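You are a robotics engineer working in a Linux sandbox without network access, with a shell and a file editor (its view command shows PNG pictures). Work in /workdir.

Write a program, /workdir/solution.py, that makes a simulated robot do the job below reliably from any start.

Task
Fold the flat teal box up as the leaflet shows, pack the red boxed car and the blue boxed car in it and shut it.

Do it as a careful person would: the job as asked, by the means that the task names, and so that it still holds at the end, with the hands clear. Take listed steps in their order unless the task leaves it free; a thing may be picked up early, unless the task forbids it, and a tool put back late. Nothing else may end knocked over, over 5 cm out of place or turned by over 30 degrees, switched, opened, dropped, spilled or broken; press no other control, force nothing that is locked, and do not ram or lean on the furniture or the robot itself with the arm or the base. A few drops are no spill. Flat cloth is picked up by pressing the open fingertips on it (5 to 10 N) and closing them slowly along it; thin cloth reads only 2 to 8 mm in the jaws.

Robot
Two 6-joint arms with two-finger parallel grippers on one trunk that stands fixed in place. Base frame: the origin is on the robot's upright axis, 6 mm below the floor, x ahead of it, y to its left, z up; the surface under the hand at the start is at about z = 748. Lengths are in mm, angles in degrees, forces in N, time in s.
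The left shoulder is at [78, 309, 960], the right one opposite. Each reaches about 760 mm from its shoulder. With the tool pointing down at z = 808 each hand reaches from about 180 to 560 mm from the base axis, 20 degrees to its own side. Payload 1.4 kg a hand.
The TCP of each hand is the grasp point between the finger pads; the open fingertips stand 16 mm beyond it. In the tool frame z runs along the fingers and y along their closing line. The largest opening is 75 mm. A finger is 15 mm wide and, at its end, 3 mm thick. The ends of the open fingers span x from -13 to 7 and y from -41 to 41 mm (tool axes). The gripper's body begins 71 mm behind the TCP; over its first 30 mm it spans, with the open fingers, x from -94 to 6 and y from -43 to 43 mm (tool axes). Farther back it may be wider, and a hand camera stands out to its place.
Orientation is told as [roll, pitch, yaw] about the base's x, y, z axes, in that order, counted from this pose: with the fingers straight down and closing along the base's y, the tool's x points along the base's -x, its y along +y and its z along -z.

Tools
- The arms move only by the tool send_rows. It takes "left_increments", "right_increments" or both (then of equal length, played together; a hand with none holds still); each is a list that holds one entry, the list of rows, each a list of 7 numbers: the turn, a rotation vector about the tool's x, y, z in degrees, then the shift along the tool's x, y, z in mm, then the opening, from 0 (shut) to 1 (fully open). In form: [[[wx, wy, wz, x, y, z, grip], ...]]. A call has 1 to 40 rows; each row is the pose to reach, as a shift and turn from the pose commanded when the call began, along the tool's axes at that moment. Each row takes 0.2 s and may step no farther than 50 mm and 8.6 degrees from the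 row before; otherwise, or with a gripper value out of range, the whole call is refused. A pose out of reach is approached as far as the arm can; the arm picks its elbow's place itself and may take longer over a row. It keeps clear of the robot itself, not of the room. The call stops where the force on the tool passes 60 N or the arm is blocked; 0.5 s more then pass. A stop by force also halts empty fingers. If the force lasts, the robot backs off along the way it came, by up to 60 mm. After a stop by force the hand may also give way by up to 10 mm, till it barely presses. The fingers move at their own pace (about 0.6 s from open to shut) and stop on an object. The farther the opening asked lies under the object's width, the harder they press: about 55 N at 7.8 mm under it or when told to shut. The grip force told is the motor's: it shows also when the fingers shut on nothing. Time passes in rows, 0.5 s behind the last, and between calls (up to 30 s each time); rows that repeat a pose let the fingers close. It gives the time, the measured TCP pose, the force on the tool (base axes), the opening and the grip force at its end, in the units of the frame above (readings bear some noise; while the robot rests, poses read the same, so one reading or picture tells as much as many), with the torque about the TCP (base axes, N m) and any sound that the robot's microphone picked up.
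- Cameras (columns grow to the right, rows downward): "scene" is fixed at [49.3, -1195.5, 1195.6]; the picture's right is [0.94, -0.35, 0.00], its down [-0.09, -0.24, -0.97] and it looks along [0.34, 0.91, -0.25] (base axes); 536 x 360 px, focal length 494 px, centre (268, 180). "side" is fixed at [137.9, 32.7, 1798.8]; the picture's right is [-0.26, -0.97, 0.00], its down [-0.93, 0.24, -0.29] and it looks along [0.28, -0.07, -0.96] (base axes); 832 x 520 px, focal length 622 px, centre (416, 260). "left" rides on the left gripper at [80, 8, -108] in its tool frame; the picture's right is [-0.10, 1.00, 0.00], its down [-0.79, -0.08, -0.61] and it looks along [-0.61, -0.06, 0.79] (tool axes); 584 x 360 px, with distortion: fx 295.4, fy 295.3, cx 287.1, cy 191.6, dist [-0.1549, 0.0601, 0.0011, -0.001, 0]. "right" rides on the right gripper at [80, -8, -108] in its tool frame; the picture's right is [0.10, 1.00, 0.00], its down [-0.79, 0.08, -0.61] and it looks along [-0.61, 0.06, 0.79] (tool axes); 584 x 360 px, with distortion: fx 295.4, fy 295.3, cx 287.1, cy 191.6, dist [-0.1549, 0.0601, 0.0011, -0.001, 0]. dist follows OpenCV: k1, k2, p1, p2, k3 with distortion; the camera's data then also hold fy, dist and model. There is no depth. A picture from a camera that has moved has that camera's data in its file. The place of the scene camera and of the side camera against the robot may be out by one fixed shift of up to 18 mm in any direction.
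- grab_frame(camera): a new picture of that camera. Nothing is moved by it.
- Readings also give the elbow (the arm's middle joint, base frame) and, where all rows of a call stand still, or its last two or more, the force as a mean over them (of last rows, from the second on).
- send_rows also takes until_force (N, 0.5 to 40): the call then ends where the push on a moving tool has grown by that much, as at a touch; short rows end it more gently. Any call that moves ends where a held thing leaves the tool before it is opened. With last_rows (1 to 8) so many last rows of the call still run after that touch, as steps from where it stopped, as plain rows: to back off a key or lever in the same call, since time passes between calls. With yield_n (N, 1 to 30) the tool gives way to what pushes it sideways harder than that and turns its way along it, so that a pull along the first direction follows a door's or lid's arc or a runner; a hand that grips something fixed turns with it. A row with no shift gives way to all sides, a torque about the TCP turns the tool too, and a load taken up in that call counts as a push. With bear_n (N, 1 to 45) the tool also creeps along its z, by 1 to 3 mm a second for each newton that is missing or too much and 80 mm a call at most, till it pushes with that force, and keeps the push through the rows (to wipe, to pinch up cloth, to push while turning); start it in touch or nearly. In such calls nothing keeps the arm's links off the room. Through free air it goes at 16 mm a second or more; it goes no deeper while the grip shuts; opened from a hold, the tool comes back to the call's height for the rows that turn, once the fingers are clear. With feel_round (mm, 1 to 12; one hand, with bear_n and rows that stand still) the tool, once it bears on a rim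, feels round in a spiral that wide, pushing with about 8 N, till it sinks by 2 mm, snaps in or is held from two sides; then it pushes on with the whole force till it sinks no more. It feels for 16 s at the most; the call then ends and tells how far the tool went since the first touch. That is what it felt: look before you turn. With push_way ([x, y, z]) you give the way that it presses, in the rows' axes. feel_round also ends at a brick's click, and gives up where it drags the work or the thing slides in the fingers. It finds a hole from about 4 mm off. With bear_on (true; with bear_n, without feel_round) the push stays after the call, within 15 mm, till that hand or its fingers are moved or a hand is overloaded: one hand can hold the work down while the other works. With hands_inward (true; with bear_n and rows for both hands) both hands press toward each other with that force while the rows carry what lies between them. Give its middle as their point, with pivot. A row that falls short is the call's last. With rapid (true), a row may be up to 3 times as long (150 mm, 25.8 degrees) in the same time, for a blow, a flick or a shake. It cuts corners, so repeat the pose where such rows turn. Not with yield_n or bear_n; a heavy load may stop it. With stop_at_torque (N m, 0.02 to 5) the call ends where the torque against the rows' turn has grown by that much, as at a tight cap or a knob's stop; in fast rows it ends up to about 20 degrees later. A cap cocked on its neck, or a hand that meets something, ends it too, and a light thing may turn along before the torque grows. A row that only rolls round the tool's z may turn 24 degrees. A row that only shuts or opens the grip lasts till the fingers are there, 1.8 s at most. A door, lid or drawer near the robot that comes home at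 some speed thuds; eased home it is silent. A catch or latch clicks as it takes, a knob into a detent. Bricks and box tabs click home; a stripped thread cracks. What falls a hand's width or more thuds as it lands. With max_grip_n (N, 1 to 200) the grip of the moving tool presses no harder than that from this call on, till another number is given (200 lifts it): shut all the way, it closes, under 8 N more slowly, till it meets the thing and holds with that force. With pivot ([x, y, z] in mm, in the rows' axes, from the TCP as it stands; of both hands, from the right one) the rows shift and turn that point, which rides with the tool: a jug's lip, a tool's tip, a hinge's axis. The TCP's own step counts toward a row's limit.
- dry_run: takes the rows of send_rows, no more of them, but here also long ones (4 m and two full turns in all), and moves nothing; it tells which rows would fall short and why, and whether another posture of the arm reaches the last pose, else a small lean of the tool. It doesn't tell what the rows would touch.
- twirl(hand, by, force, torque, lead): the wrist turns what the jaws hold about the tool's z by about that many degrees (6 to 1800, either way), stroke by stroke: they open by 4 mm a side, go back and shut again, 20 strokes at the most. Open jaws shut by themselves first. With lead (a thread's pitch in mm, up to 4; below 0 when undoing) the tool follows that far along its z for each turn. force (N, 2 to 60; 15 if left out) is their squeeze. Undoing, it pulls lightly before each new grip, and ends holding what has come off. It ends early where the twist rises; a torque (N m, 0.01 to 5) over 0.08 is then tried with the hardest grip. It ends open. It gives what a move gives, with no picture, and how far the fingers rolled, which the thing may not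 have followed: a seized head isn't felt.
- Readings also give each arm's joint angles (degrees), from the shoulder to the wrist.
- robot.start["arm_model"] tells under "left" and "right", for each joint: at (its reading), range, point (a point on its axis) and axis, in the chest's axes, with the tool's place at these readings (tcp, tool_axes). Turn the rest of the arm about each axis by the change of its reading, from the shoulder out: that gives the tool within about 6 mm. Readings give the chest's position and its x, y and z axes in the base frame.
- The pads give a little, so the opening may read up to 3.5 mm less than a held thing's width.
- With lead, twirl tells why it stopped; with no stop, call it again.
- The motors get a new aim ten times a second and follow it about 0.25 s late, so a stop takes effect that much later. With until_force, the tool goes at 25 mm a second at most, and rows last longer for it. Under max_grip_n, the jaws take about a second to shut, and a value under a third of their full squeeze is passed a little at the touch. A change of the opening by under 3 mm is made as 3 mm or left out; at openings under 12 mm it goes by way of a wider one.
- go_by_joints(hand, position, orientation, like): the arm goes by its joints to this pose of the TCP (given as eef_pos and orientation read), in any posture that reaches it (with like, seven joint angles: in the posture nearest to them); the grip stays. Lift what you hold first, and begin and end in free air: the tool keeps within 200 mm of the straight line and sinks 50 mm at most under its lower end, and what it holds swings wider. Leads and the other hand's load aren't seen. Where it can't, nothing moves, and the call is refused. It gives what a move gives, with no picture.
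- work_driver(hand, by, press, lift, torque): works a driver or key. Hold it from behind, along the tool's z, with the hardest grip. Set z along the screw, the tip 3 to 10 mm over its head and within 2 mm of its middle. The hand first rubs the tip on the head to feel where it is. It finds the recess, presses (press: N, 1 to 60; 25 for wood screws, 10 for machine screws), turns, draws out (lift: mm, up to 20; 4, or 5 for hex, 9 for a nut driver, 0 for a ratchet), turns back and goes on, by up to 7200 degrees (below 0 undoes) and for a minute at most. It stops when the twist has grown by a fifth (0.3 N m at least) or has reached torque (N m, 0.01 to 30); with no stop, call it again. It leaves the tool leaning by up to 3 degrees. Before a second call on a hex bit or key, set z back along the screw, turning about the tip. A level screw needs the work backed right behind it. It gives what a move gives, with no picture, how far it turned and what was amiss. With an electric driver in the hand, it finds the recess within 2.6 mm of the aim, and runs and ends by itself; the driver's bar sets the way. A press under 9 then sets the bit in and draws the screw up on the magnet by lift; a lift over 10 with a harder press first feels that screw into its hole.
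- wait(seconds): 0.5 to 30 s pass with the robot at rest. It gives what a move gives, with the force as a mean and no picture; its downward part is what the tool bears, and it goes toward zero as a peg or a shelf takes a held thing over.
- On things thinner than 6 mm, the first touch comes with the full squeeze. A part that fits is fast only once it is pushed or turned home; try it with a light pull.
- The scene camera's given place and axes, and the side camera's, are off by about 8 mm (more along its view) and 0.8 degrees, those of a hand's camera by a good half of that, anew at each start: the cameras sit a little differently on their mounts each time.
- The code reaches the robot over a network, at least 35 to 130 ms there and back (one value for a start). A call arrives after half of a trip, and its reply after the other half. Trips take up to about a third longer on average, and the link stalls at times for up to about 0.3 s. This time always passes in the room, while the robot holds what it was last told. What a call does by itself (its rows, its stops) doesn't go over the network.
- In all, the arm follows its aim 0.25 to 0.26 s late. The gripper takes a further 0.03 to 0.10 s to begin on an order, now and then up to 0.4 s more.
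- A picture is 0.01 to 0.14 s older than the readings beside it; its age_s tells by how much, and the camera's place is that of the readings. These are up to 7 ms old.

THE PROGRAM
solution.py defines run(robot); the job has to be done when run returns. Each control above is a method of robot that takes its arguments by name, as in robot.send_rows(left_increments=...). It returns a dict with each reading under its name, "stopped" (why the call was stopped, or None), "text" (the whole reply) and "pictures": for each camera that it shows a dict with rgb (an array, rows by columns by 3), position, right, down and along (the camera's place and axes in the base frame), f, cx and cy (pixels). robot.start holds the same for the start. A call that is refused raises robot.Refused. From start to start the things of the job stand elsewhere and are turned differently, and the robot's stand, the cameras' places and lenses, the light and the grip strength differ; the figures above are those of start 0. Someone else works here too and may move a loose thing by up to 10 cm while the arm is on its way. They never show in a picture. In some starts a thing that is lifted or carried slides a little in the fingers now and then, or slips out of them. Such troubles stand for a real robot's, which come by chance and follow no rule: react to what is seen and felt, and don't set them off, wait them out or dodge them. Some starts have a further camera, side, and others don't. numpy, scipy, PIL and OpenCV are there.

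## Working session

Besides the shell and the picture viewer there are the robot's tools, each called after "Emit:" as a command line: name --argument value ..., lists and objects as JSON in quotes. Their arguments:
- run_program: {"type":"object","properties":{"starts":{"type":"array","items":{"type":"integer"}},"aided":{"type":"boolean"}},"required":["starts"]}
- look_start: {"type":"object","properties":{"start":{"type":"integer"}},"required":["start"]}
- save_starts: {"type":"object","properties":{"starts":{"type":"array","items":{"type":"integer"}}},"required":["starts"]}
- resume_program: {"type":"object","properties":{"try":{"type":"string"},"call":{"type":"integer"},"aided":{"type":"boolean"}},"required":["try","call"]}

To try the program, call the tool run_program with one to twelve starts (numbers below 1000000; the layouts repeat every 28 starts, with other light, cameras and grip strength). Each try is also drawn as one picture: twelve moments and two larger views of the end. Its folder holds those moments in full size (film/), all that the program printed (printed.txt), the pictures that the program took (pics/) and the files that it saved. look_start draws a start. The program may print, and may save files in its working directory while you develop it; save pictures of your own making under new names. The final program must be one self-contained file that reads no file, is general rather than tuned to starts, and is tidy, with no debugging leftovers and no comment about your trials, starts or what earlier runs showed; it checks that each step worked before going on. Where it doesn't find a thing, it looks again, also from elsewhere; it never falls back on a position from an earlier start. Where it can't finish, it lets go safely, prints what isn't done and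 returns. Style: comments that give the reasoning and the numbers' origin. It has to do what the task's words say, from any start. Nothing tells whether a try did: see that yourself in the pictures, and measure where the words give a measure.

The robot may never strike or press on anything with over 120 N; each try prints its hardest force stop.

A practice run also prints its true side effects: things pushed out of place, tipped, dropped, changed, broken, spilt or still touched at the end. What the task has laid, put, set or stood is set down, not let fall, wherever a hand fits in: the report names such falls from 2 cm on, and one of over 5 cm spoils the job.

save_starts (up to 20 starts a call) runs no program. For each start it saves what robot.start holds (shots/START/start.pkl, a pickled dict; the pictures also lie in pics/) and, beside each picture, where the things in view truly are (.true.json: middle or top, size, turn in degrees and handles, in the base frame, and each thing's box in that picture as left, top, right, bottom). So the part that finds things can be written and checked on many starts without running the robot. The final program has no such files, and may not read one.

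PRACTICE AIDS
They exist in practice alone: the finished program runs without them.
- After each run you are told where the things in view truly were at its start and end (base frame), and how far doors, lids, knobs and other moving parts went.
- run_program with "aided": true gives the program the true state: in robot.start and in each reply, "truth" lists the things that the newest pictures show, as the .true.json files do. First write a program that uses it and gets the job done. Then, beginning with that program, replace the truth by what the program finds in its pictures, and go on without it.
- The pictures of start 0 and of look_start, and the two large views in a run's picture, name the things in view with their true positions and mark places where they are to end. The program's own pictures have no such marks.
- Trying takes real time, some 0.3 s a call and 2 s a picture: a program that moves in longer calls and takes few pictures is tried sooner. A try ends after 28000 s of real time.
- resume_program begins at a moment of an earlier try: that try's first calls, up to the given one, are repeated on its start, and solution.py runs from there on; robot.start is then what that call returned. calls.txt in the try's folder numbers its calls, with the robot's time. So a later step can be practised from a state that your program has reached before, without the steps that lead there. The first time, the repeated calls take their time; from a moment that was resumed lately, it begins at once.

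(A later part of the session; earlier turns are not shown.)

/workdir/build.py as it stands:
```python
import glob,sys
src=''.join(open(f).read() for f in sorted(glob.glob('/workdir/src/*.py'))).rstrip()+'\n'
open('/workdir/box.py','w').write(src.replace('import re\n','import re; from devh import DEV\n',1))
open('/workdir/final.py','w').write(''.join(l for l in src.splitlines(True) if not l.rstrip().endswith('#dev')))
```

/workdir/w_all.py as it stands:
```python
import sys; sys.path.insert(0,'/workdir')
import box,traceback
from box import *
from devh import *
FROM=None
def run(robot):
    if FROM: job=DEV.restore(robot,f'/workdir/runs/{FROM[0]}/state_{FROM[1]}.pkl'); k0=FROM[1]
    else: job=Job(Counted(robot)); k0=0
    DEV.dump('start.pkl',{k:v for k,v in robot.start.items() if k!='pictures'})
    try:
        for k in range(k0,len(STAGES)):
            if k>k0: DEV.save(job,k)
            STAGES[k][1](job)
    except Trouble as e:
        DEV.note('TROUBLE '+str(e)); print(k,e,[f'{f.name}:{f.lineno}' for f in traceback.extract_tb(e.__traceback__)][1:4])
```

```bash
cd /workdir && cat src/c_model.py src/d_view.py src/e_calib.py src/f_cars.py; python build.py; cp w_all.py solution.py
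```

```text
# --------------------------------------------------------- model of the box

CARD = 3.0


class Panel:
    """A convex piece of card, hinged on its parent along a line that lies
    `hinge` mm from the origin toward `out`.  Positive angles fold it up."""

    def __init__(self, parent, out, hinge, outline):
        self.parent, self.out, self.hinge = parent, out, hinge
        self.pivot, self.axis = out * hinge + Z * CARD / 2, np.cross(out, Z)
        self.corners = np.c_[outline, np.zeros(len(outline))]
        self.length = (self.corners @ out).max() - hinge
        self.sides = np.roll(self.corners, -1, axis=0) - self.corners
        normals = np.cross(self.sides, Z) / np.linalg.norm(self.sides, axis=1, keepdims=True)
        normals *= np.sign(normals[0] @ (self.corners[0] - self.corners.mean(0)))
        self.normals = np.vstack([normals, Z, -Z])
        self.limits = np.r_[np.sum(normals * self.corners, axis=1), CARD, 0]

    def covers(self, points):
        return np.all(points @ self.normals[:-2].T <= self.limits[:-2], axis=-1)


def cut_pattern():
    """The blank, as measured in rectified close-ups."""
    def both(*half):
        return list(half) + [(u, -v) for u, v in half[::-1]]

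    panels = {
        'floor': Panel(None, U, 0, both((69, 76.5), (-69, 76.5))),
        'front wall': Panel('floor', -U, 69, both((-69, 77.3), (-111.9, 77.3))),
        'wall top': Panel('front wall', -U, 111.9, both((-111.9, 74), (-118.8, 74))),
        'inner wall': Panel('wall top', -U, 118.8, both((-118.8, 74), (-160.3, 71.5))),
        'back wall': Panel('floor', U, 69, both((69, 76.5), (112.1, 76.5))),
        'lid': Panel('back wall', U, 112.1, both((112.1, 72.3), (240.5, 72.3))),
        'flap': Panel('lid', U, 240.5, both((240.5, 67), (276.3, 55))),
    }
    for side, s in (('left', 1), ('right', -1)):
        wall = side + ' wall'
        for name, parent, out, hinge, outline in (
                (' wall', 'floor', s * V, 76.5, [(-66.5, 76.5), (66.5, 76.5), (66.5, 120), (-66.5, 120)]),
                (' front ear', wall, -U, 65.6, [(-65.6, 80), (-65.6, 118.2), (-102, 118.2), (-121, 108), (-121, 80)]),
                (' back ear', wall, U, 65.6, [(65.6, 80), (65.6, 118), (98, 118), (116.3, 108), (116.3, 80)]),
                (' tab', 'inner wall', -U, 160.3, [(-160.3, 59.5), (-163.2, 59.5), (-163.2, 25.5), (-160.3, 25.5)]),
                (' slot', 'floor', U, 0, [(-64.6, 24), (-59.6, 24), (-59.6, 60.3), (-64.6, 60.3)]),
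                (' wing', 'lid', s * V, 71.8, [(120, 71.8), (234, 71.8), (222, 106.8), (157, 106.8),
                                               (145, 100.5), (135, 94), (126, 85.5), (121.5, 79)])):
            panels[side + name] = Panel(parent, out, hinge, np.array(outline) * (1, s))
        panels[side + ' slot'].limits[-2] += 0.05       # a slot is drawn as a patch on the floor
    return panels


def lineage(name):
    return [name] + lineage(PANELS[name].parent) if name else []


def teal_faces(name):
    """Both faces and the creases are teal; cut edges show the brown flutes."""
    panel = PANELS[name]
    beside = panel.corners + panel.sides / 2 + panel.normals[:-2]
    creases = np.any([other.covers(beside) for other in PANELS.values()], axis=0)
    return np.r_[creases, True, True] & ('slot' not in name)


def edge_samples(pitch=4):
    """Panel number, place and direction of points along every edge."""
    samples = [(k, corner + side * t + Z * z, side / norm(side))
               for k, panel in enumerate(PANELS.values())
               for corner, side in zip(panel.corners, panel.sides)
               for t in np.linspace(0, 1, int(norm(side) / pitch) + 2)[1:-1]
               for z in (0, CARD)]
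    return map(np.array, zip(*samples))


PANELS = cut_pattern()
NAMES = list(PANELS)
TEAL_FACES = [teal_faces(name) for name in NAMES]
TURNS_WITH = np.array([[hinge in lineage(name) for hinge in NAMES] for name in NAMES])
EDGE_PANEL, EDGE_POINT, EDGE_WAY = edge_samples()
# Points on the backs of the shut fingers, from their tips, in the tool's axes.
SHUT_FINGERS = np.array([(x, s * np.interp(z, (0, 16, 36, 56), (2.2, 5, 11, 19)), -z)
                         for z in range(0, 60, 2) for s in (-1, 1)
                         for x in np.linspace(-np.interp(z, (0, 51, 68), (5, 55, 94)), 5.5, 8)])


class Shape:
    """The panels in the box frame, at given crease angles."""

    def __init__(self, angles):
        self.places = {None: (np.eye(3), NOTHING)}
        for name, panel in PANELS.items():
            R, t = self.places[panel.parent]
            folded = R @ turn(panel.axis * angles.get(name, 0))
            self.places[name] = folded, t + (R - folded) @ panel.pivot
        self.R, self.t = (np.array([self.places[name][k] for name in NAMES]) for k in (0, 1))

    def spot(self, name, reach, along, z):
        """The point of a panel `reach` from its crease and `along` that crease,
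        z above its outer face; and the way in which folding moves it."""
        panel, (R, t) = PANELS[name], self.places[name]
        return R @ (panel.out * (panel.hinge + reach) + abs(panel.axis) * along + Z * z) + t, R[:, 2]

    def touch(self, name, reach, along, R):
        """Like spot, for the tips of shut fingers that just touch the outer face."""
        panel, (point, normal) = PANELS[name], self.spot(name, reach, along, 0)
        fingers = SHUT_FINGERS @ R.T @ self.places[name][0]
        over = panel.covers(fingers + panel.out * (panel.hinge + reach) + abs(panel.axis) * along)
        return point - normal * fingers[over, 2].max(), normal

    def cast(self, eye, points):
        """For the rays from the eye through the points: whether they first
        meet teal, and where they meet card (1 is at the point)."""
        teal, depth = np.zeros(len(points), bool), np.full(len(points), np.inf)
        for panel, faces, R, t in zip(PANELS.values(), TEAL_FACES, self.R, self.t):
            normals = panel.normals @ R.T
            rate = normals @ (points - eye).T + 1e-9
            cross = (panel.limits - normals @ (eye - t))[:, None] / rate
            entries = np.where(rate < 0, cross, 0)
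            entry = entries.max(0)
            hit = (entry < np.where(rate > 0, cross, np.inf).min(0)) & (entry < depth)
            teal[hit], depth[hit] = faces[entries[:, hit].argmax(0)], entry[hit]
        return teal, depth

    def edges(self, eye, width, wanted):
        """The wanted edge samples that the eye sees between teal and something
        else, both at least `width` radians wide: their numbers, places and
        directions, and the way from the teal side to the other."""
        points = np.einsum('nij,nj->ni', self.R[EDGE_PANEL], EDGE_POINT) + self.t[EDGE_PANEL]
        index = np.flatnonzero(wanted(points))
        points, ways = points[index], np.einsum('nij,nj->ni', self.R[EDGE_PANEL[index]], EDGE_WAY[index])
        distance = np.linalg.norm(points - eye, axis=1)
        across = np.cross(ways, points - eye)
        across /= np.linalg.norm(across, axis=1, keepdims=True)
        offsets = np.array([-width * distance, -0.2 + 0 * distance, 0.2 + 0 * distance, width * distance])
        teal, depth = (a.reshape(4, -1) for a in
                       self.cast(eye, (points + offsets[..., None] * across).reshape(-1, 3)))
        keep = ((teal[0] == teal[1]) & (teal[1] != teal[2]) & (teal[2] == teal[3])
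                & (depth[1:3].min(0) > 1 - 2 / distance))
        across[teal[2]] *= -1
        return index[keep], points[keep], ways[keep], across[keep]


# ----------------------------------------------------------- seeing the box

Fit = namedtuple('Fit', 'frame angles axes origin covariance found share seen')
# Outline of a finger: z, x of its back, its thickness (tool frame).
FINGER = ((17, -7, 3), (-20, -42, 12), (-58, -94, 29))
# How far a fit may stray from the expected tilts, yaw (degrees) and x, y, z.
CALIBRATED = vec(.3, .3, 4, 12, 12, 1.2)
UNCALIBRATED = vec(10, 10, 10, 60, 60, 60)


class View:
    """A hand camera's picture, with the camera's place at that moment."""

    def __init__(self, arm, picture):
        self.arm, self.q, self.lens = arm, arm.q, picture
        self.locate()
        self.rgb = picture['rgb'].astype(np.float32)
        r, g, b = np.moveaxis(cv2.GaussianBlur(self.rgb, (0, 0), 0.6), 2, 0)
        self.cyan = (g + b) / 2 - r
        # +1 on teal in any light; -1 on wood, grey and the blue car.
        teal = (self.cyan - 2.5 * np.maximum(b - 1.3 * g, 0)) / (r + g + b + 30)
        # Slits and far cut edges are too thin to lose the colour: they count by their dip.
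        around = cv2.morphologyEx(self.cyan, cv2.MORPH_CLOSE, np.ones((7, 7)))
        dip = (around - self.cyan) / (abs(around) + 12)
        self.teal = np.maximum(np.minimum((teal - 0.055) / 0.045, 1) - 4 * np.maximum(dip - 0.15, 0), -1)
        self.free = self.not_robot()

    def locate(self):
        """Work out the camera's place with the arm's present calibration."""
        (p, R, _, _), (place, axes) = self.arm.chain(self.q + self.arm.offset(self.q)), self.arm.mount()
        self.eye, self.axes, self.tip = p + R @ place, R @ axes, p + TIP * R[:, 2]

    def in_lens(self, points):
        """Pixels of points in the camera's frame; far off for those out of view."""
        k1, k2, p1, p2, _ = self.lens['dist']
        depth = np.maximum(points[..., 2], 1e-3)
        x, y = points[..., 0] / depth, points[..., 1] / depth
        rr = np.minimum(x * x + y * y, 3)
        x, y = np.clip(x, -9, 9), np.clip(y, -9, 9)
        radial = 1 + rr * (k1 + k2 * rr) + 2 * (p1 * y + p2 * x)
        return np.stack([self.lens['f'] * (x * radial + p2 * rr) + self.lens['cx'] - 0.5,
                         self.lens['fy'] * (y * radial + p1 * rr) + self.lens['cy'] - 0.5], axis=-1)

    def pixels(self, points):
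        return self.in_lens((points - self.eye) @ self.axes)

    @staticmethod
    def lookup(image, pixels):
        column, row = np.moveaxis(np.rint(pixels).astype(int), -1, 0)
        return image[row.clip(0, image.shape[0] - 1), column.clip(0, image.shape[1] - 1)]

    def not_robot(self):
        free = np.zeros(self.teal.shape, np.uint8)
        free[1:300, 1:-1] = 1               # the gripper's body fills the rows below
        for arm in self.arm.link.arms:
            p, R, joints, _ = arm.chain(arm.q + arm.offset(arm.q))
            for s in (-1, 1):
                finger = np.array([(x, s * (arm.width / 2 + y), z) for z, back, thick in FINGER
                                   for x in (back, 7) for y in (0, thick)]) @ R.T + p
                if ((finger - self.eye) @ self.axes[:, 2]).min() > 30:
                    cv2.fillConvexPoly(free, cv2.convexHull(self.pixels(finger).astype(np.int32)), 0)
            balls = [(p + R @ vec(x, 0, z), radius) for x, z, radius in HAND_BALLS]
            balls += [(centre, 40) for centre in np.linspace(joints[2], joints[3], 6)]
            for centre, radius in balls if arm is not self.arm else ():
                depth = (centre - self.eye) @ self.axes[:, 2]
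                if depth > radius:
                    cv2.circle(free, self.pixels(centre).astype(int).tolist(),
                               int(1.15 * radius * self.lens['f'] / depth), 0, -1)
        return cv2.erode(free, np.ones((9, 9), np.uint8)) > 0

    def normals(self, points, ways, across):
        pixels = self.pixels(points)
        normals = (self.pixels(points + ways) - pixels)[:, ::-1] * (1, -1)
        normals *= np.sum(normals * (self.pixels(points + across) - pixels), axis=1, keepdims=True)
        return pixels, normals / (np.linalg.norm(normals, axis=1, keepdims=True) + 1e-12)

    @staticmethod
    def drops(image, pixels, normals, offsets):
        """By how much the image falls over 2 px, at offsets along the normals."""
        at = pixels[:, None] + normals[:, None] * offsets[..., None]
        before, after = (map_coordinates(image, np.moveaxis(at + s * normals[:, None], 2, 0)[::-1],
                                         order=1, mode='nearest') for s in (-1, 1))
        return before - after

    def find_edges(self, pixels, normals, reach):
        """Offsets along the normals to where the teal ends, and which were found."""
        offsets = np.arange(-reach, reach + 0.1, 0.5)
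        drops = self.drops(self.teal, pixels, normals, offsets)
        drops *= self.lookup(self.free, pixels[:, None] + normals[:, None] * offsets[:, None])
        best = np.argmax(drops * np.exp(-0.5 * (offsets / reach) ** 2), axis=1)
        # The unscaled colour difference tells the exact place: blur doesn't shift it.
        near = offsets[best, None] + np.arange(-2, 2.1, 0.5)
        weights = self.drops(self.cyan, pixels, normals, near)
        weights = np.maximum(weights - 0.6 * weights.max(1, keepdims=True), 1e-6)
        return np.sum(weights * near, 1) / weights.sum(1), drops[np.arange(len(best)), best] > 0.6

    def match(self, shape, axes, origin, reach, panels=True):
        """The model's edges in view, and where the picture has them."""
        index, points, ways, across = shape.edges(
            (self.eye - origin) @ axes, 1.7 / self.lens['f'],
            lambda points: panels & self.lookup(self.free, self.pixels(points @ axes.T + origin)))
        points = points @ axes.T + origin
        pixels, normals = self.normals(points, ways @ axes.T, across @ axes.T)
        return (index, points, pixels, normals) + self.find_edges(pixels, normals, reach)

    def search(self, frame, angles, reach, swing, step):
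        """The frame within `reach` and `swing` that has most teal just inside
        the box's outline and least just outside, with that score."""
        eye, margin = frame.from_base(self.eye), 1.1 * step
        _, points, _, across = Shape(angles).edges(eye, margin / norm(eye), lambda points: points[:, 0] < np.inf)
        every = len(points) // 90 + 1
        probes = np.array([points - margin * across, points + margin * across])[:, ::every]
        grid = np.arange(-reach, reach + 0.1, step)
        shifts = np.array([(x, y, 0) for x in grid for y in grid])
        teal, best = cv2.GaussianBlur(self.teal, (0, 0), 1.5) * self.free, []
        for yaw in np.linspace(-swing, swing, 2 * int(swing / step * 2) + 1):
            turned = Frame(frame.origin, frame.yaw + yaw)
            inside, outside = self.lookup(teal, self.pixels(turned.to_base(probes)[:, None] + shifts[:, None]))
            # An outline across plain card or plain table counts against a place.
            scores = (np.sum(inside - outside - 0.6 * abs(inside * outside), axis=1)
                      - np.linalg.norm(shifts, axis=1) / step / 3 - abs(yaw) / step)
            best.append((scores.max(), Frame(frame.origin + shifts[scores.argmax()], turned.yaw)))
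        return max(best, key=lambda b: b[0])

    def scan(self, fit, name, low, high):
        """The angle of one crease at which most edges are where they should be."""
        k = NAMES.index(name)
        panels = (TURNS_WITH[:, k] | TURNS_WITH[k])[EDGE_PANEL]

        def score(angle):
            offsets, found = self.match(Shape({**fit.angles, name: angle}), fit.axes, fit.origin, 4, panels)[4:]
            return np.sum(found * np.exp(-0.5 * (offsets / 2) ** 2) - 0.35) - 0.01 * abs(angle - fit.angles[name])

        return max(np.arange(low, high + 1, 4.0), key=score)

    def fit(self, frame, angles, spread=CALIBRATED, play=None, reaches=(10, 6, 4, 2.5, 2.5), skip=()):
        """Refine the box's pose and crease angles on the edges.  `play` tells by
        how much each crease may have changed; panels in `skip` are left out.
        The pose turns about the fingertip, where it has to be right."""
        spread = np.r_[spread, [(play or {}).get(name, 0.01) for name in NAMES]]
        panels = ~TURNS_WITH[:, [NAMES.index(name) for name in skip]].any(1)[EDGE_PANEL]
        x = np.zeros(len(spread))

        def state():
            R = turn(x[:3])
            return (R @ frame.axes, self.tip + R @ (frame.origin - self.tip) + x[3:6],
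                    {name: angles.get(name, 0) + change for name, change in zip(NAMES, x[6:])})

        for reach in reaches:
            axes, origin, now = state()
            shape = Shape(now)
            index, points, pixels, normals, offsets, found = self.match(shape, axes, origin, reach, panels)
            # Pixels that an edge shifts per mm that its point moves, then per unknown.
            rate = np.array([np.sum((self.pixels(points + e) - pixels) * normals, 1) for e in np.eye(3)]).T
            J = [np.radians(np.cross(points - self.tip, rate)), rate]
            for k, panel in enumerate(PANELS.values()):
                pivot = axes @ (shape.R[k] @ panel.pivot + shape.t[k]) + origin
                J.append(np.radians(np.cross(points - pivot, rate) @ axes @ shape.R[k] @ panel.axis)
                         * TURNS_WITH[EDGE_PANEL[index], k])
            J, change = np.column_stack(J), np.zeros(len(x))
            for scale in (1, 0.5, 0.25, 0.25):
                # Neighbouring samples share their errors: each counts as good to 2 px.
                weights = found / (1 + ((offsets - J @ change) / (scale * reach)) ** 2) / 2 ** 2
                covariance = np.linalg.inv((J.T * weights) @ J + np.diag(spread ** -2))
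                change = covariance @ ((J.T * weights) @ offsets - x / spread ** 2)
            x += change
        good = found & (abs(offsets - J @ change) < 1.3)
        axes, origin, now = state()
        yaw = frame.yaw + x[2]
        level = Frame(self.tip - turn(Z * yaw) @ axes.T @ (self.tip - origin), yaw)
        seen = {name: (np.sum(good[EDGE_PANEL[index] == k]), np.sum(EDGE_PANEL[index] == k))
                for k, name in enumerate(NAMES)}
        return Fit(level, now, axes, origin, covariance, good.sum(), good.sum() / max(len(good), 1), seen)


# -------------------------------------------------------------- calibration

def finger_outline(s):
    """Corners of the end of a fully open finger; the first is its very tip."""
    return np.array([(x, s * (38.2 + y), z)
                     for z, front, back, thick in ((16, 4, -3, 2.2), (0, 4.5, -20, 5), (-12, 5, -32, 8.5))
                     for x in (front, back) for y in (0, thick)])


def find_fingertips(views):
    """Pairs of a fingertip and its pixel.  Over many views the fingers stay
    dark and grey, while what lies behind them averages bright and coloured."""
    view = views[0]
    image = np.mean([abs(v.cyan) + 0.3 * np.minimum(v.rgb.max(2), 130) for v in views], axis=0)
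    place, axes = view.arm.mount(0 * ERROR_SPREAD)
    tips, reach = [], 32
    for s in (-1, 1):
        pixels = view.in_lens((finger_outline(s) - place) @ axes)
        left, top = pixels[0].astype(int) - (22, 10)
        finger = np.ones((34 * 8, 44 * 8), np.float32)
        cv2.fillConvexPoly(finger, cv2.convexHull(((pixels - (left, top) + 0.5) * 8).astype(np.int32)), 0)
        scores = cv2.matchTemplate(image[top - reach:top + 34 + reach, left - reach:left + 44 + reach],
                                   cv2.resize(finger, (44, 34), interpolation=cv2.INTER_AREA), cv2.TM_CCOEFF_NORMED)
        _, score, _, at = cv2.minMaxLoc(cv2.resize(scores, None, fx=8, fy=8, interpolation=cv2.INTER_CUBIC))
        DEV.tips.append(score)  #dev
        if score > 0.8:
            tips.append((finger_outline(s)[0], pixels[0] + (np.array(at) + 0.5) / 8 - 0.5 - reach))
    return tips


def calibrate(arms, surveys):
    """Set the arms' errors so that all (view, fit) pairs of a survey see the
    blank in one level frame.  Returns the last survey's frame and how many
    standard deviations each of its views is off."""
    sights = []
    for k, survey in enumerate(surveys):
        for view, fit in survey:
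            # Play in the joints adds 0.15 degrees and 0.6 mm to a fit's own doubt.
            doubt = fit.covariance[:6, :6] + np.diag(vec(.15, .15, .15, .6, .6, .6) ** 2)
            sights.append((k, view, fit, view.arm.error_terms(view.q), np.linalg.inv(np.linalg.cholesky(doubt))))
    views = {arm: [sight[1] for sight in sights if sight[1].arm is arm] for arm in arms}
    tips = {arm: find_fingertips(views[arm]) for arm in arms}
    guesses = [survey[-1][1].frame for survey in surveys]

    def unpack(x):
        errors, height, shifts = np.split(x, [2 * len(ERROR_SPREAD), 2 * len(ERROR_SPREAD) + 1])
        return (dict(zip(arms, errors.reshape(2, -1) * ERROR_SPREAD)),
                [Frame(np.r_[guess.origin[:2] + shift[:2], guesses[0].origin[2] + height], guess.yaw + shift[2])
                 for guess, shift in zip(guesses, shifts.reshape(-1, 3))])

    def misfits(x):
        errors, frames = unpack(x)
        mounts = {arm: arm.mount(errors[arm]) for arm in arms}
        result = []
        for k, view, fit, terms, whiten in sights:
            p, R = view.arm.chain(view.q + (errors[view.arm][:18].reshape(3, 6) * terms).sum(0))[:2]
            place, axes = mounts[view.arm]
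            change = R @ axes @ view.axes.T
            result.append(whiten @ np.r_[rotvec(change @ fit.axes @ frames[k].axes.T),
                                         p + R @ place + change @ (view.tip - view.eye)
                                         - frames[k].to_base((view.tip - fit.origin) @ fit.axes)])
        for arm, (place, axes) in mounts.items():
            result += [(views[arm][0].in_lens((tip - place) @ axes) - pixel) / 0.3 for tip, pixel in tips[arm]]
        return result + [x[:2 * len(ERROR_SPREAD)]]

    x = np.r_[np.concatenate([arm.errors / ERROR_SPREAD for arm in arms]), np.zeros(1 + 3 * len(surveys))]
    for _ in range(3):
        now = np.concatenate(misfits(x))
        J = np.array([np.concatenate(misfits(x + 0.01 * e)) - now for e in np.eye(len(x))]).T / 0.01
        x -= np.linalg.lstsq(J, now, rcond=None)[0]
    errors, frames = unpack(x)
    for arm in arms:
        arm.recalibrate(errors[arm])
    return frames[-1], [norm(m) for m, sight in zip(misfits(x), sights) if sight[0] == len(surveys) - 1]


# ---------------------------------------------------------- seeing the cars

Car = namedtuple('Car', 'place yaw length score')
CAR_LENGTH, CAR_HEIGHT = 86, 28             # middle of the sizes; the width is 0.42 of the length
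# Points along the four sides of a carton, in lengths, with their outward normals.
CAR_RIM = np.array([(a, s * 0.21, 0, s) for s in (-1, 1) for a in np.linspace(-0.43, 0.43, 6)]
                   + [(s * 0.5, a, s, 0) for s in (-1, 1) for a in np.linspace(-0.16, 0.16, 6)])


def car_tint(view, colour):
    """High on the carton, also under glare; low on the wood and its shadows."""
    r, g, b = np.moveaxis(cv2.GaussianBlur(view.rgb, (0, 0), 0.7), 2, 0)
    if colour == 'red':
        return (r - g - 1.2 * np.maximum(g - b, 0)) / (r + g + 150)
    return (b - np.maximum(g, r - 40)) / (b + g + 40)


def car_scores(tints, places, yaw, length, margin):
    """How well a carton shows at each of the places, from 0 to 1."""
    axes = turn(Z * yaw)[:, :2]
    rim, out = places[:, None] + length * CAR_RIM[:, :2] @ axes.T, CAR_RIM[:, 2:] @ axes.T
    top = places[:, None] + Z * CAR_HEIGHT + np.outer((-.46, .46, -.37, .37), length * axes[:, 0])
    total = weight = 0
    for view, tint in tints.items():
        # The outline runs along the foot of the sides in view and the top of the others.
        outline = rim + Z * CAR_HEIGHT * (np.sum((view.eye - rim) * out, axis=2, keepdims=True) < 0)
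        pixels = view.pixels(np.hstack([outline - margin * out, outline + 1.5 * margin * out, top]))
        inside, outside, ends, panel = np.split(
            map_coordinates(tint, np.moveaxis(pixels, -1, 0)[::-1], order=1), [24, 48, 50], axis=1)
        free = view.lookup(view.free, pixels)
        sides = (np.tanh((inside - outside) / 0.1) * free[:, :24]).reshape(-1, 4, 6).mean(2)
        # The top has a white panel between coloured ends.
        printed = (np.tanh((ends - panel) / 0.1) * free[:, 50:]).mean(1)
        total = total + np.c_[sides, printed]
        weight = weight + np.c_[free[:, :24].reshape(-1, 4, 6).mean(2), free[:, 50:].mean(1)]
    marks = np.sort(total / np.maximum(weight, 1), axis=1)
    return marks @ vec(.3, .25, .2, .15, .1)         # the weak marks tell a carton from a mat's corner


def find_car(views, colour, near, reach):
    """The likeliest carton of that colour within `reach` of `near`, at its height."""
    def grid(centre, half, step):
        steps = np.arange(-half, half + 0.1, step)
        return centre + np.array([(x, y, 0) for x in steps for y in steps])

    tints, places = {view: car_tint(view, colour) for view in views}, grid(near, reach, 5)
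    places = places[np.any([view.lookup(cv2.dilate(tint, np.ones((35, 35))) * view.free > 0.07,
                                        view.pixels(places + Z * CAR_HEIGHT / 2))
                            for view, tint in tints.items()], axis=0)]
    best = Car(near, 0, CAR_LENGTH, 0)
    if len(places) == 0:
        return best
    yaws = np.arange(0, 180, 10)
    scores = np.array([car_scores(tints, places, yaw, CAR_LENGTH, 3.5) for yaw in yaws])
    for _ in range(3):
        k, at = np.unravel_index(scores.argmax(), scores.shape)
        fine = grid(places[at], 6, 1.5)
        for yaw in yaws[k] + np.arange(-7.5, 8, 2.5):
            for length in CAR_LENGTH + vec(-7, -3.5, 0, 3.5, 7):
                found = car_scores(tints, fine, yaw, length, 1.5)
                if found.max() > best.score:
                    best = Car(fine[found.argmax()], yaw, length, found.max())
        scores[:, np.linalg.norm(places - places[at], axis=1) < 12] = -1
    return best
```

Emit:
run_program --starts '[6,15,14,0]' --aided true

```text
start 6: the program ran to its end; ended at 173 s after 88 calls; force stops 0; side effects: car box is still touched; picture: runs/061_start6/film.png
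truly, at the start (base frame, mm): flat teal box middle [438.0, -33.0, 737.0], turned -83.0 degrees; boxed car middle [379.0, 178.0, 750.0], turned -63.0 degrees; flat teal box inside top [440.0, -33.0, 738.0], turned -83.0 degrees; boxed car middle [303.0, -311.0, 751.0], turned -69.0 degrees; carburetor middle [279.0, -494.0, 747.0], turned -96.0 degrees; block battery middle [338.0, 425.0, 745.0], turned -96.0 degrees; knurled top nut middle [337.0, 501.0, 746.0], turned 174.0 degrees; battery cover middle [329.0, 346.0, 747.0], turned -96.0 degrees; crank pulley middle [293.0, -415.0, 744.0], turned -96.0 degrees; square mast middle [473.0, 370.0, 815.0], turned -96.0 degrees; white lamp pod middle [344.0, 591.0, 747.0], turned -96.0 degrees; finned valve cover middle [388.0, -506.0, 745.0], turned -96.0 degrees; intake manifold middle [402.0, -427.0, 746.0], turned -96.0 degrees; start tree base middle [487.0, 539.0, 754.0], turned -96.0 degrees; model engine leaflet middle [551.0, -656.0, 868.0], turned -96.0 degrees
truly, at the end (base frame, mm): flat teal box middle [319.0, 3.0, 737.0], turned -89.0 degrees; boxed car middle [476.0, 215.0, 750.0], turned 1.0 degrees; flat teal box inside top [321.0, 3.0, 738.0], turned -89.0 degrees; boxed car middle [237.0, -252.0, 750.0], turned 90.0 degrees; flat teal box left side middle [318.0, 101.0, 739.0], turned to 7.0 degrees (shut 90.0, open 0.0); flat teal box left back ear middle [408.0, 102.0, 739.0], turned to 0.1 degrees (shut 90.0, open 0.0); flat teal box back wall middle [410.0, 4.0, 737.0], turned to 0.0 degrees (shut 90.0, open 0.0); flat teal box left front ear middle [225.0, 99.0, 739.0], turned to 0.1 degrees (shut 90.0, open 0.0); flat teal box left lid wing middle [497.0, 93.0, 737.0], turned to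 0.0 degrees (shut 90.0, open 0.0); flat teal box front wall middle [229.0, 1.0, 737.0], turned to 0.1 degrees (shut 90.0, open 0.0); flat teal box lid middle [496.0, 5.0, 737.0], turned to -0.0 degrees (shut 90.0, open 0.0); flat teal box right side middle [321.0, -82.0, 757.0], turned to 66.8 degrees (shut 90.0, open 0.0); flat teal box right back ear middle [411.0, -81.0, 756.0], turned to -0.1 degrees (shut 90.0, open 0.0); flat teal box wall top middle [204.0, 1.0, 737.0], turned to -0.0 degrees (shut 90.0, open 0.0); flat teal box inner wall middle [179.0, 1.0, 737.0], turned to -0.0 degrees (shut 90.0, open 0.0); flat teal box right front ear middle [228.0, -84.0, 756.0], turned to -0.1 degrees (shut 90.0, open 0.0)
truly, parts that move: flat teal box right front ear turns from 90 (shut) to 0 (open) degrees: -0 at the start, -0.1 to -0 on the way, -0.1 at the end; flat teal box right side turns from 90 (shut) to 0 (open) degrees: 0 at the start, 0 to 134 on the way, 66.8 at the end; flat teal box inner wall turns from 90 (shut) to 0 (open) degrees: 0 at the start, 0 to 0 on the way, -0 at the end; flat teal box left front ear turns from 90 (shut) to 0 (open) degrees: -0 at the start, -0 to 0.1 on the way, 0.1 at the end; flat teal box wall top turns from 90 (shut) to 0 (open) degrees: -0 at the start, -0 to -0 on the way, -0 at the end; flat teal box front wall turns from 90 (shut) to 0 (open) degrees: -0 at the start, -0 to 0.1 on the way, 0.1 at the end; flat teal box left side turns from 90 (shut) to 0 (open) degrees: 0 at the start, 0 to 7 on the way, 7 at the end; flat teal box left back ear turns from 90 (shut) to 0 (open) degrees: 0 at the start, 0 to 0.1 on the way, 0.1 at the end
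2 stopped in row 8 (right hand): the arm was blocked (hand on something outside); the commanded pose is now the measured one ['fold_sides:1584', 'raise_side_wall:1278', 'crease:1266']

start 15: the program ran to its end; ended at 408 s after 190 calls; force stops 0; side effects: car box right side is still touched; car box right back ear is still touched; car box inner is still touched; picture: runs/061_start15/film.png
truly, at the start (base frame, mm): flat teal box middle [441.0, 126.0, 743.0], turned -82.0 degrees; boxed car middle [302.0, 301.0, 755.0], turned -27.0 degrees; flat teal box inside top [442.0, 126.0, 744.0], turned -82.0 degrees; boxed car middle [479.0, -92.0, 755.0], turned 3.0 degrees; carburetor middle [378.0, -335.0, 754.0], turned -85.0 degrees; flat teal box left front ear middle [335.0, 210.0, 743.0], turned to -0.0 degrees (shut 90.0, open 0.0); flat teal box left side middle [427.0, 223.0, 743.0], turned to 0.0 degrees (shut 90.0, open 0.0); crank pulley middle [377.0, -255.0, 750.0], turned -85.0 degrees; flat teal box wall top middle [326.0, 110.0, 743.0], turned to -0.0 degrees (shut 90.0, open 0.0); flat teal box front wall middle [351.0, 114.0, 743.0], turned to -0.0 degrees (shut 90.0, open 0.0); flat teal box inner wall middle [302.0, 107.0, 743.0], turned to 0.0 degrees (shut 90.0, open 0.0); finned valve cover middle [488.0, -326.0, 751.0], turned -85.0 degrees; flat teal box left back ear middle [516.0, 235.0, 743.0], turned to 0.0 degrees (shut 90.0, open 0.0); intake manifold middle [486.0, -246.0, 753.0], turned -85.0 degrees; flat teal box right front ear middle [362.0, 16.0, 743.0], turned to -0.0 degrees (shut 90.0, open 0.0); flat teal box back wall middle [531.0, 138.0, 743.0], turned to -0.0 degrees (shut 90.0, open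 0.0)
truly, at the end (base frame, mm): flat teal box middle [422.0, 11.0, 743.0], turned -142.0 degrees; boxed car middle [507.0, 206.0, 755.0], turned 0.0 degrees; flat teal box inside top [423.0, 10.0, 744.0], turned -142.0 degrees; boxed car middle [259.0, -255.0, 757.0], turned 90.0 degrees; flat teal box left front ear middle [424.0, 95.0, 769.0], turned to 91.8 degrees (shut 90.0, open 0.0); flat teal box front wall middle [379.0, 65.0, 765.0], turned to 90.6 degrees (shut 90.0, open 0.0); flat teal box wall top middle [380.0, 64.0, 789.0], turned to 13.8 degrees (shut 90.0, open 0.0); flat teal box right side middle [362.0, -36.0, 765.0], turned to 92.1 degrees (shut 90.0, open 0.0); flat teal box inner wall middle [385.0, 58.0, 813.0], turned to 5.1 degrees (shut 90.0, open 0.0); flat teal box right back ear middle [418.0, -107.0, 764.0], turned to -0.2 degrees (shut 90.0, open 0.0); flat teal box right front ear middle [343.0, 32.0, 763.0], turned to 90.2 degrees (shut 90.0, open 0.0); flat teal box left side middle [485.0, 61.0, 764.0], turned to 79.0 degrees (shut 90.0, open 0.0); flat teal box back wall middle [478.0, -60.0, 743.0], turned to 0.3 degrees (shut 90.0, open 0.0); flat teal box right lid wing middle [464.0, -184.0, 745.0], turned to 1.5 degrees (shut 90.0, open 0.0); flat teal box lid middle [531.0, -127.0, 744.0], turned to 0.7 degrees (shut 90.0, open 0.0); flat teal box left back ear middle [546.0, -3.0, 762.0], turned to -19.8 degrees (shut 90.0, open 0.0)
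truly, parts that move: flat teal box left front ear turns from 90 (shut) to 0 (open) degrees: -0 at the start, -37 to 147.5 on the way, 91.8 at the end; flat teal box left side turns from 90 (shut) to 0 (open) degrees: 0 at the start, 0 to 149.1 on the way, 79 at the end; flat teal box wall top turns from 90 (shut) to 0 (open) degrees: -0 at the start, -0 to 22.9 on the way, 13.8 at the end; flat teal box front wall turns from 90 (shut) to 0 (open) degrees: -0 at the start, -0 to 90.8 on the way, 90.6 at the end; flat teal box inner wall turns from 90 (shut) to 0 (open) degrees: 0 at the start, 0 to 10.1 on the way, 5.1 at the end; flat teal box left back ear turns from 90 (shut) to 0 (open) degrees: 0 at the start, -36.9 to 0.6 on the way, -19.8 at the end; flat teal box right front ear turns from 90 (shut) to 0 (open) degrees: -0 at the start, -0 to 145.2 on the way, 90.2 at the end; flat teal box back wall turns from 90 (shut) to 0 (open) degrees: -0 at the start, -0.3 to 3 on the way, 0.3 at the end
3 the inner wall does not lie against the front wall ['fold_front:1600', 'roll_inner_wall:1446', 'expect:872']

start 14: the program ran to its end; ended at 432 s after 215 calls; force stops 0; side effects: car box front is still touched; car box inner is still touched; car box lid is still touched; picture: runs/061_start14/film.png
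truly, at the start (base frame, mm): flat teal box middle [494.0, -13.0, 741.0], turned -166.0 degrees; boxed car middle [502.0, 323.0, 755.0], turned -118.0 degrees; flat teal box inside top [495.0, -14.0, 743.0], turned -166.0 degrees; boxed car middle [311.0, -27.0, 754.0], turned 141.0 degrees; finned valve cover middle [398.0, -411.0, 749.0], turned -96.0 degrees; carburetor middle [289.0, -399.0, 753.0], turned -96.0 degrees; model engine leaflet middle [563.0, -558.0, 872.0], turned -96.0 degrees; intake manifold middle [412.0, -332.0, 751.0], turned -96.0 degrees; crank pulley middle [302.0, -320.0, 749.0], turned -96.0 degrees; battery cover middle [330.0, 441.0, 752.0], turned -96.0 degrees; block battery middle [338.0, 520.0, 750.0], turned -96.0 degrees; knurled top nut middle [336.0, 596.0, 751.0], turned 174.0 degrees; square mast middle [473.0, 466.0, 824.0], turned -96.0 degrees; white lamp pod middle [342.0, 686.0, 752.0], turned -96.0 degrees; flat teal box right lid wing middle [453.0, -208.0, 741.0], turned to 0.0 degrees (shut 90.0, open 0.0); flat teal box lid flap middle [557.0, -262.0, 741.0], turned to 0.0 degrees (shut 90.0, open 0.0)
truly, at the end (base frame, mm): flat teal box middle [335.0, 52.0, 743.0], turned -155.0 degrees; boxed car middle [502.0, 218.0, 754.0], turned -178.0 degrees; flat teal box inside top [336.0, 50.0, 744.0], turned -155.0 degrees; boxed car middle [264.0, -248.0, 755.0], turned -90.0 degrees; flat teal box right lid wing middle [332.0, -147.0, 742.0], turned to 1.0 degrees (shut 90.0, open 0.0); flat teal box left front ear middle [352.0, 133.0, 763.0], turned to 89.6 degrees (shut 90.0, open 0.0); flat teal box wall top middle [307.0, 112.0, 785.0], turned to 78.7 degrees (shut 90.0, open 0.0); flat teal box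 inner wall middle [308.0, 109.0, 764.0], turned to 101.8 degrees (shut 90.0, open 0.0); flat teal box front wall middle [306.0, 115.0, 763.0], turned to 89.6 degrees (shut 90.0, open 0.0); flat teal box lid middle [410.0, -107.0, 741.0], turned to 4.1 degrees (shut 90.0, open 0.0); flat teal box left side middle [405.0, 85.0, 764.0], turned to 89.1 degrees (shut 90.0, open 0.0); flat teal box right front ear middle [262.0, 91.0, 763.0], turned to 89.6 degrees (shut 90.0, open 0.0); flat teal box lid flap middle [445.0, -181.0, 742.0], turned to 1.5 degrees (shut 90.0, open 0.0); flat teal box back wall middle [374.0, -30.0, 743.0], turned to -5.4 degrees (shut 90.0, open 0.0); flat teal box right back ear middle [315.0, -29.0, 766.0], turned to 90.6 degrees (shut 90.0, open 0.0); flat teal box right side middle [265.0, 19.0, 764.0], turned to 88.6 degrees (shut 90.0, open 0.0)
truly, parts that move: flat teal box right lid wing turns from 90 (shut) to 0 (open) degrees: 0 at the start, 0 to 1 on the way, 1 at the end; flat teal box lid flap turns from 90 (shut) to 0 (open) degrees: 0 at the start, 0 to 1.5 on the way, 1.5 at the end; flat teal box right back ear turns from 90 (shut) to 0 (open) degrees: 0 at the start, -1.7 to 172 on the way, 90.6 at the end; flat teal box inner wall turns from 90 (shut) to 0 (open) degrees: 0 at the start, 0 to 121.7 on the way, 101.8 at the end; flat teal box right front ear turns from 90 (shut) to 0 (open) degrees: -0 at the start, -1.4 to 147.6 on the way, 89.6 at the end; flat teal box wall top turns from 90 (shut) to 0 (open) degrees: -0 at the start, -0 to 89.5 on the way, 78.7 at the end; flat teal box lid turns from 90 (shut) to 0 (open) degrees: 0 at the start, -0.6 to 8.2 on the way, 4.1 at the end; flat teal box front wall turns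 from 90 (shut) to 0 (open) degrees: -0 at the start, -0 to 90.6 on the way, 89.6 at the end
4 right hand out of reach, approached as far as the arm can: row 18 (row 18: the arm would meet the robot's body; short by 5.0 mm and 1.0 degrees) ['fold_back:1614', '<genexpr>:1614', 'crease:1266']

start 0: the program ran to its end; ended at 412 s after 209 calls; force stops 0; side effects: car box front is still touched; car box inner is still touched; picture: runs/061_start0/film.png
truly, at the start (base frame, mm): flat teal box middle [366.0, -64.0, 747.0], turned -62.0 degrees; boxed car middle [387.0, 179.0, 760.0], turned -87.0 degrees; flat teal box inside top [367.0, -63.0, 749.0], turned -62.0 degrees; boxed car middle [489.0, -230.0, 760.0], turned -131.0 degrees; square mast middle [350.0, 336.0, 830.0], turned -86.0 degrees; crank pulley middle [318.0, -469.0, 755.0], turned -86.0 degrees; carburetor middle [319.0, -549.0, 758.0], turned -86.0 degrees; start tree base middle [333.0, 505.0, 766.0], turned -86.0 degrees; knurled top nut middle [192.0, 440.0, 757.0], turned -176.0 degrees; block battery middle [207.0, 366.0, 756.0], turned -86.0 degrees; white lamp pod middle [182.0, 529.0, 758.0], turned -86.0 degrees; battery cover middle [213.0, 286.0, 759.0], turned -86.0 degrees; intake manifold middle [428.0, -461.0, 758.0], turned -86.0 degrees; finned valve cover middle [429.0, -541.0, 755.0], turned -86.0 degrees; start tree leaflet middle [531.0, 519.0, 879.0], turned -86.0 degrees; flat teal box right front ear middle [330.0, -194.0, 747.0], turned to -0.0 degrees (shut 90.0, open 0.0)
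truly, at the end (base frame, mm): flat teal box middle [334.0, 56.0, 748.0], turned -155.0 degrees; boxed car middle [499.0, 216.0, 760.0], turned 0.0 degrees; flat teal box inside top [335.0, 54.0, 750.0], turned -155.0 degrees; boxed car middle [266.0, -246.0, 760.0], turned -89.0 degrees; flat teal box right lid wing middle [331.0, -144.0, 748.0], turned to 1.4 degrees (shut 90.0, open 0.0); flat teal box left front ear middle [351.0, 137.0, 769.0], turned to 89.6 degrees (shut 90.0, open 0.0); flat teal box wall top middle [306.0, 116.0, 791.0], turned to 79.5 degrees (shut 90.0, open 0.0); flat teal box inner wall middle [307.0, 113.0, 771.0], turned to 101.0 degrees (shut 90.0, open 0.0); flat teal box front wall middle [304.0, 119.0, 769.0], turned to 89.6 degrees (shut 90.0, open 0.0); flat teal box lid middle [410.0, -103.0, 748.0], turned to 0.9 degrees (shut 90.0, open 0.0); flat teal box left side middle [403.0, 89.0, 770.0], turned to 89.2 degrees (shut 90.0, open 0.0); flat teal box right front ear middle [261.0, 94.0, 770.0], turned to 89.6 degrees (shut 90.0, open 0.0); flat teal box lid flap middle [444.0, -177.0, 748.0], turned to 0.8 degrees (shut 90.0, open 0.0); flat teal box back wall middle [373.0, -26.0, 749.0], turned to -2.0 degrees (shut 90.0, open 0.0); flat teal box right back ear middle [315.0, -26.0, 771.0], turned to 90.3 degrees (shut 90.0, open 0.0); flat teal box right side middle [264.0, 23.0, 770.0], turned to 88.7 degrees (shut 90.0, open 0.0)
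truly, parts that move: flat teal box right front ear turns from 90 (shut) to 0 (open) degrees: -0 at the start, -0 to 145.7 on the way, 89.6 at the end; flat teal box inner wall turns from 90 (shut) to 0 (open) degrees: 0 at the start, 0 to 122.7 on the way, 101 at the end; flat teal box right side turns from 90 (shut) to 0 (open) degrees: 0 at the start, 0 to 132.5 on the way, 88.7 at the end; flat teal box wall top turns from 90 (shut) to 0 (open) degrees: -0 at the start, -0 to 85.5 on the way, 79.5 at the end; flat teal box front wall turns from 90 (shut) to 0 (open) degrees: -0 at the start, -0 to 90.7 on the way, 89.6 at the end; flat teal box left back ear turns from 90 (shut) to 0 (open) degrees: 0 at the start, -51.8 to 172 on the way, 90.9 at the end; flat teal box left side turns from 90 (shut) to 0 (open) degrees: 0 at the start, 0 to 153.4 on the way, 89.2 at the end; flat teal box left lid wing turns from 90 (shut) to 0 (open) degrees: 0 at the start, 0 to 0 on the way, 0 at the end
4 right hand out of reach, approached as far as the arm can: row 17 (row 17: the arm would meet the robot's body; short by 11.0 mm and 2.0 degrees) ['fold_back:1614', '<genexpr>:1614', 'crease:1266']
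```

```bash
cd /workdir && tail -n 22 runs/061_start6/dev.txt; echo; tail -n 100 runs/061_start15/dev.txt | cut -c1-190
```

```text
54 105s top 61 61 [-22.2 -46.    0. ] 56.9 g11  RS65
55 110s open [-20.  -50.7  49.6] 73.6 g0 <438 -32 737 7 0> RS30
55 110s stance right ('right wall', -20) [-1.   0.  -0.2] [ 0.2  0.  -1. ]
57 112s look r 0.97/226 [ 1.  -1.  -0.2 -0.5] RS?29/30~1.5
60 120s shut [-25.2 -53.1  -4.3] 65.7 g15 <439 -34 737 7 0> 
61 122s broken [-23.  -46.1   0.2] 58.1 g10  RS60
62 124s top 106 42 [-22.8 -44.6  -0.2] 32.0 g0  RS113
63 125s over 24 [-23.  -44.5  -0.5] 20.7 g0  RS134
64 130s open [-20.4 -44.4  48.3] 58.1 g0 <438 -34 737 7 0> RS68
64 130s stance right ('right wall', -20) [-1.   0.  -0.2] [ 0.2  0.  -1. ]
66 132s look r 1.00/201 [ 0.4 -1.5 -0.1 -0.2] RS?68/68~0.9
69 137s bring right [  0.  -81.8  14.4] [334.   0.   0.]
71 139s look r 0.90/240 [-0.5 -0.8 -0.5 -0. ]
74 144s pinched [  2.1 -82.7  16. ] 2.2 g58  
75 149s carried [  4.6 -81.2  16.7] 2.0 g58 <319 4 737 1 0> 
80 154s look r 0.87/214 [ 0.5 -1.2 -0.  -0.5]
81 156s SAVED 2
81 156s stance right ('left wall', 40) [-1.   0.  -0.2] [ 0.2  0.  -1. ]
84 161s look r 0.99/175 [-0.4  0.5  0.2 -0.2]
87 170s shut [33.9 48.4 -7.7] 66.1 g17  
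88 173s NOTE ['stopped in row 8 (right hand): the arm was blocked (hand on something outside); the commanded pose is now the measured one']
88 173s TROUBLE stopped in row 8 (right hand): the arm was blocked (hand on something outside); the commanded pose is now the measured one <319 3 737 1 0> LS7

19 23s misfits [1.  1.  0.6 1.5 1.4 1.6 1.1 0.5]
19 23s anchor [-11.9   6.4   1. ] 0.4
19 23s car red [288.5 308.5 744. ] 155 score 0.59 err [-0.3  2.1  1.6]
19 23s car blue [470.  -86.5 744. ] 5 score 0.73 err [ 1.3 -1.2  1.6]
19 23s SAVED 1
21 37s car blue [470.  -86.5 744. ] 5 score 0.94 err [ 1.3 -1.2  1.6]
23 42s gripped blue [185.   0.   0.] [463.5 -87.1 752.8] 36.2 g8 <441 126 743 8 0> 
26 50s set blue [0.6 0.2 3.1] [ 250.6 -257.8  751.1] 36.2 g7  
29 56s stance left ('right wall', 0) [-1.  0.  0.] [ 0.  0. -1.]
32 60s look l 0.97/182 [-1.5  1.1 -0.7 -0.3]
35 68s shut [ -4.9 -52.4 -14.7] 66.1 g15 <441 125 743 8 0> 
36 70s broken [ -5.4 -46.2 -14.4] 63.4 g15  RS22
37 74s top 61 61 [ -4.2 -48.8  -6.9] 50.3 g0  RS5
38 79s open [  1.4 -51.9  54. ] 67.2 g0 <440 126 743 8 0> 
38 79s stance left ('right wall', 0) [-1.  0.  0.] [ 0.  0. -1.]
40 80s look l 0.97/177 [-0.7  1.2 -0.7 -0.2] RS?3/5~2.1
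43 90s shut [ -5.4 -51.8 -14.9] 66.6 g15 <440 125 743 8 0> 
44 92s broken [ -5.3 -47.8 -14.6] 61.0 g13  RS30
45 96s top 65 60 [ -3.1 -57.4  -7. ] 46.8 g0 <440 139 743 7 0> RS26
46 101s open [  0.4 -50.6  52.6] 65.6 g0 <438 145 743 6 0> 
46 101s stance left ('right wall', 0) [-1.  0.  0.] [ 0.  0. -1.]
48 103s look l 0.97/177 [-1.5  0.8 -0.5  0.3] RS?26/26~1.7
51 110s shut [ -1.4 -51.9  -5.3] 59.8 g5 <438 143 743 6 0> RS37
52 113s broken [ -2.3 -46.2  -6.2] 50.5 g0  RS67
53 116s top 100 46 [ -4.3 -47.2  -6.9] 31.8 g0  RS109
54 118s over 23 [ -3.8 -47.2  -7.1] 20.2 g0  RS125
55 122s open [ -2.3 -44.3  48.6] 59.0 g0 <437 149 743 6 0> RS63
55 122s stance left ('right wall', 0) [-1.  0.  0.] [ 0.  0. -1.]
57 124s look l 0.95/135 [-1.3  0.5 -0.2 -0.1] RS?64/63~1.3
60 128s bring right [  0.  -82.7  14. ] [334.   0.   0.]
62 132s look r 1.00/209 [-0.9 -1.  -0.5  0.1]
65 137s pinched [ -0.5 -82.4  12.8] 2.0 g58 <437 148 743 6 0> 
66 143s carried [ -1.  -79.6  12.9] 2.0 g58 <343 -1 743 0 0> 
71 148s look r 0.94/186 [ 1.3 -2.4 -0.3  0. ]
74 152s car red [287.  306.5 744. ] 155 score 0.74 err [-1.8  0.1  1.6]
76 157s gripped red [155.   0.   0.] [-54.1 309.8   7.1] 36.2 g8  
79 164s set red [-0.9  0.3  0.7] [151.1 215.4   4.7] 36.2 g9  
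82 169s SAVED 2
82 169s stance left ('left wall', 0) [-1.  0.  0.] [ 0.  0. -1.]
85 172s look l 0.95/176 [-1.2 -0.4  0.4  0.2]
88 182s shut [ -8.7  60.3 -10.8] 66.2 g14 <343 0 743 0 0> 
89 184s broken [-5.5 56.5 -9.6] 56.4 g0  
90 188s top 61 61 [-0.6 52.2 -3.4] 47.8 g0  
91 192s open [-0.9 51.7 49. ] 65.5 g0  
91 192s stance right ('left wall', 0) [-1.  0.  0.] [ 0.  0. -1.]
94 198s look r 0.99/136 [-0.1 -0.8 -0.4  0.2] LS?-1/0~2.0
97 208s shut [ -5.1  49.5 -13.1] 66.7 g17 <343 1 743 0 0> 
98 211s broken [ -7.1  46.1 -12.5] 62.2 g13  LS25
99 215s top 61 62 [-4.9 50.9 -6.2] 48.5 g0  LS9
100 220s open [-0.3 49.7 51.9] 67.6 g0 <342 -1 743 0 0> 
100 220s stance left ('left wall', 0) [-1.  0.  0.] [ 0.  0. -1.]
103 226s look l 0.94/174 [-0.7 -0.5  0.5  0.2] LS?12/9~2.2
106 235s shut [-7.  63.3 -9.4] 62.2 g11 <342 0 743 0 0> 
107 237s broken [-3.6 61.7 -8. ] 55.0 g6  LS35
108 240s top 76 57 [-0.2 68.4 -3.3] 43.3 g0 <343 -6 743 0 0> LS26
109 245s open [-0.6 50.5 48.9] 62.0 g0 <343 -11 743 1 0> 
109 245s stance right ('left wall', 0) [-1.  0.  0.] [ 0.  0. -1.]
112 252s look r 0.98/131 [-0.8 -1.  -0.3  0.1] LS?25/26~1.9
115 259s shut [-1.1 50.2 -4.2] 65.4 g7 <343 -10 743 1 0> 
116 261s broken [-2.2 45.5 -5. ] 51.5 g0  LS67
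117 264s top 100 46 [-4.1 46.3 -5.9] 33.4 g0  LS108
118 265s over 23 [-4.3 46.7 -6.8] 17.9 g0  LS130
119 270s open [ 1.2 44.9 51.9] 58.3 g0 <343 -14 743 1 0> LS66
119 270s stance right ('left wall', 0) [-1.  0.  0.] [ 0.  0. -1.]
121 271s look r 0.99/98 [-1.8 -0.   0.   0.2] LS?67/66~1.3
125 278s look l 0.87/273 [-2.1 -0.9  0.2  0.4]
128 283s look r 1.00/88 [-0.1 -0.9 -0.3  0.2]
132 296s peak [-1.2 49.2 17.6] 0.0 g44  LBE-27 LFE-27 LS146
133 297s peak [-1.4 48.6 16.1] 0.0 g45  LBE-37 LFE-37 LS149
135 305s free  LBE-20 LFE-20 LS84
137 306s look l 0.91/255 [0.5 0.7 0.5 0.5] LS?83/84~0.6 LFE?-36/-20~3.0 LBE?-19/-20~1.1
138 308s SAVED 3
140 312s look r 0.99/271 [-0.9  1.1  0.6  0.3] LFE?-21/-20~1.9
143 315s look l 0.95/120 [ 0.6 -1.2  0.2  0.2]
148 327s ear [-40.3 -63.8  34.3] [-39.9 -69.6  33.5] 0.0 g42  RFE145 RS58
151 336s free  RFE75
153 337s look r 0.92/225 [-1.1  0.6  0.8  0.3] RFE?75/75~0.7
156 342s look r 1.00/145 [-1.4 -2.8 -0.2  0.2]
159 345s look r 1.00/139 [-0.9 -3.9 -0.3  0.2]
162 350s pinched [ 35.4 -84.2  13.8] 2.0 g58 <342 -16 743 1 0> 
163 355s carried [ 35.4 -82.6  13.7] 2.0 g58 <410 19 743 -48 0> 
166 360s look l 0.91/159 [-2.1 -0.1 -0.3 -0. ]
169 369s ear [-42.6  36.8  28.3] [-37.   44.7  30.7] 0.0 g42 <411 19 743 -49 0> LFE148 LS90 RS81
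170 372s free  LFE77 LS84
172 373s look l 0.96/159 [-0.4 -1.1  0.3  0.4] LFE?77/77~0.8
175 377s look l 0.97/188 [-1.6  1.3  0.1  0.6]
177 381s tipped [ 42.7 -73.2  32.1] 2.0 g58 <415 19 768 -49 14> BW3 LID12 RS78
178 383s under [-140.4   24.2   17.4] 0.0 g43  
179 386s down [ 37.9 -73.2  16.5] 2.0 g58 <416 18 755 -50 8> FW12 IW6 LID2 RS86 WT7
181 391s upright [-94.4  25.9  72.8] 0.0 g42 <417 16 743 -50 0> BW0 FW62 LFE82 LS79 RFE89 RS92
183 395s over [-59.8  24.1  50.7] 0.0 g43 <418 15 743 -51 0> FW91 IW10 LFE92 WT14
185 399s opened [-58.   23.2  34.4] 55.3 g0 <421 12 743 -51 0> IW3 WT7
186 401s 82 25 [-56.9  26.   23.7] 39.7 g0 <421 11 743 -52 0> WT9
187 402s 82 42 [-60.2  26.1  22.9] 35.3 g0 <422 11 743 -52 0> WT12
188 403s 82 61 [-66.5  26.3  22.6] 28.4 g0  IW10 WT17
189 404s forward [-68.2  26.3  24.3] 28.3 g0  WT23
190 408s pinched [-61.9  30.8  15.5] 0.0 g45  IW5 WT14
190 408s TROUBLE the inner wall does not lie against the front wall  
```

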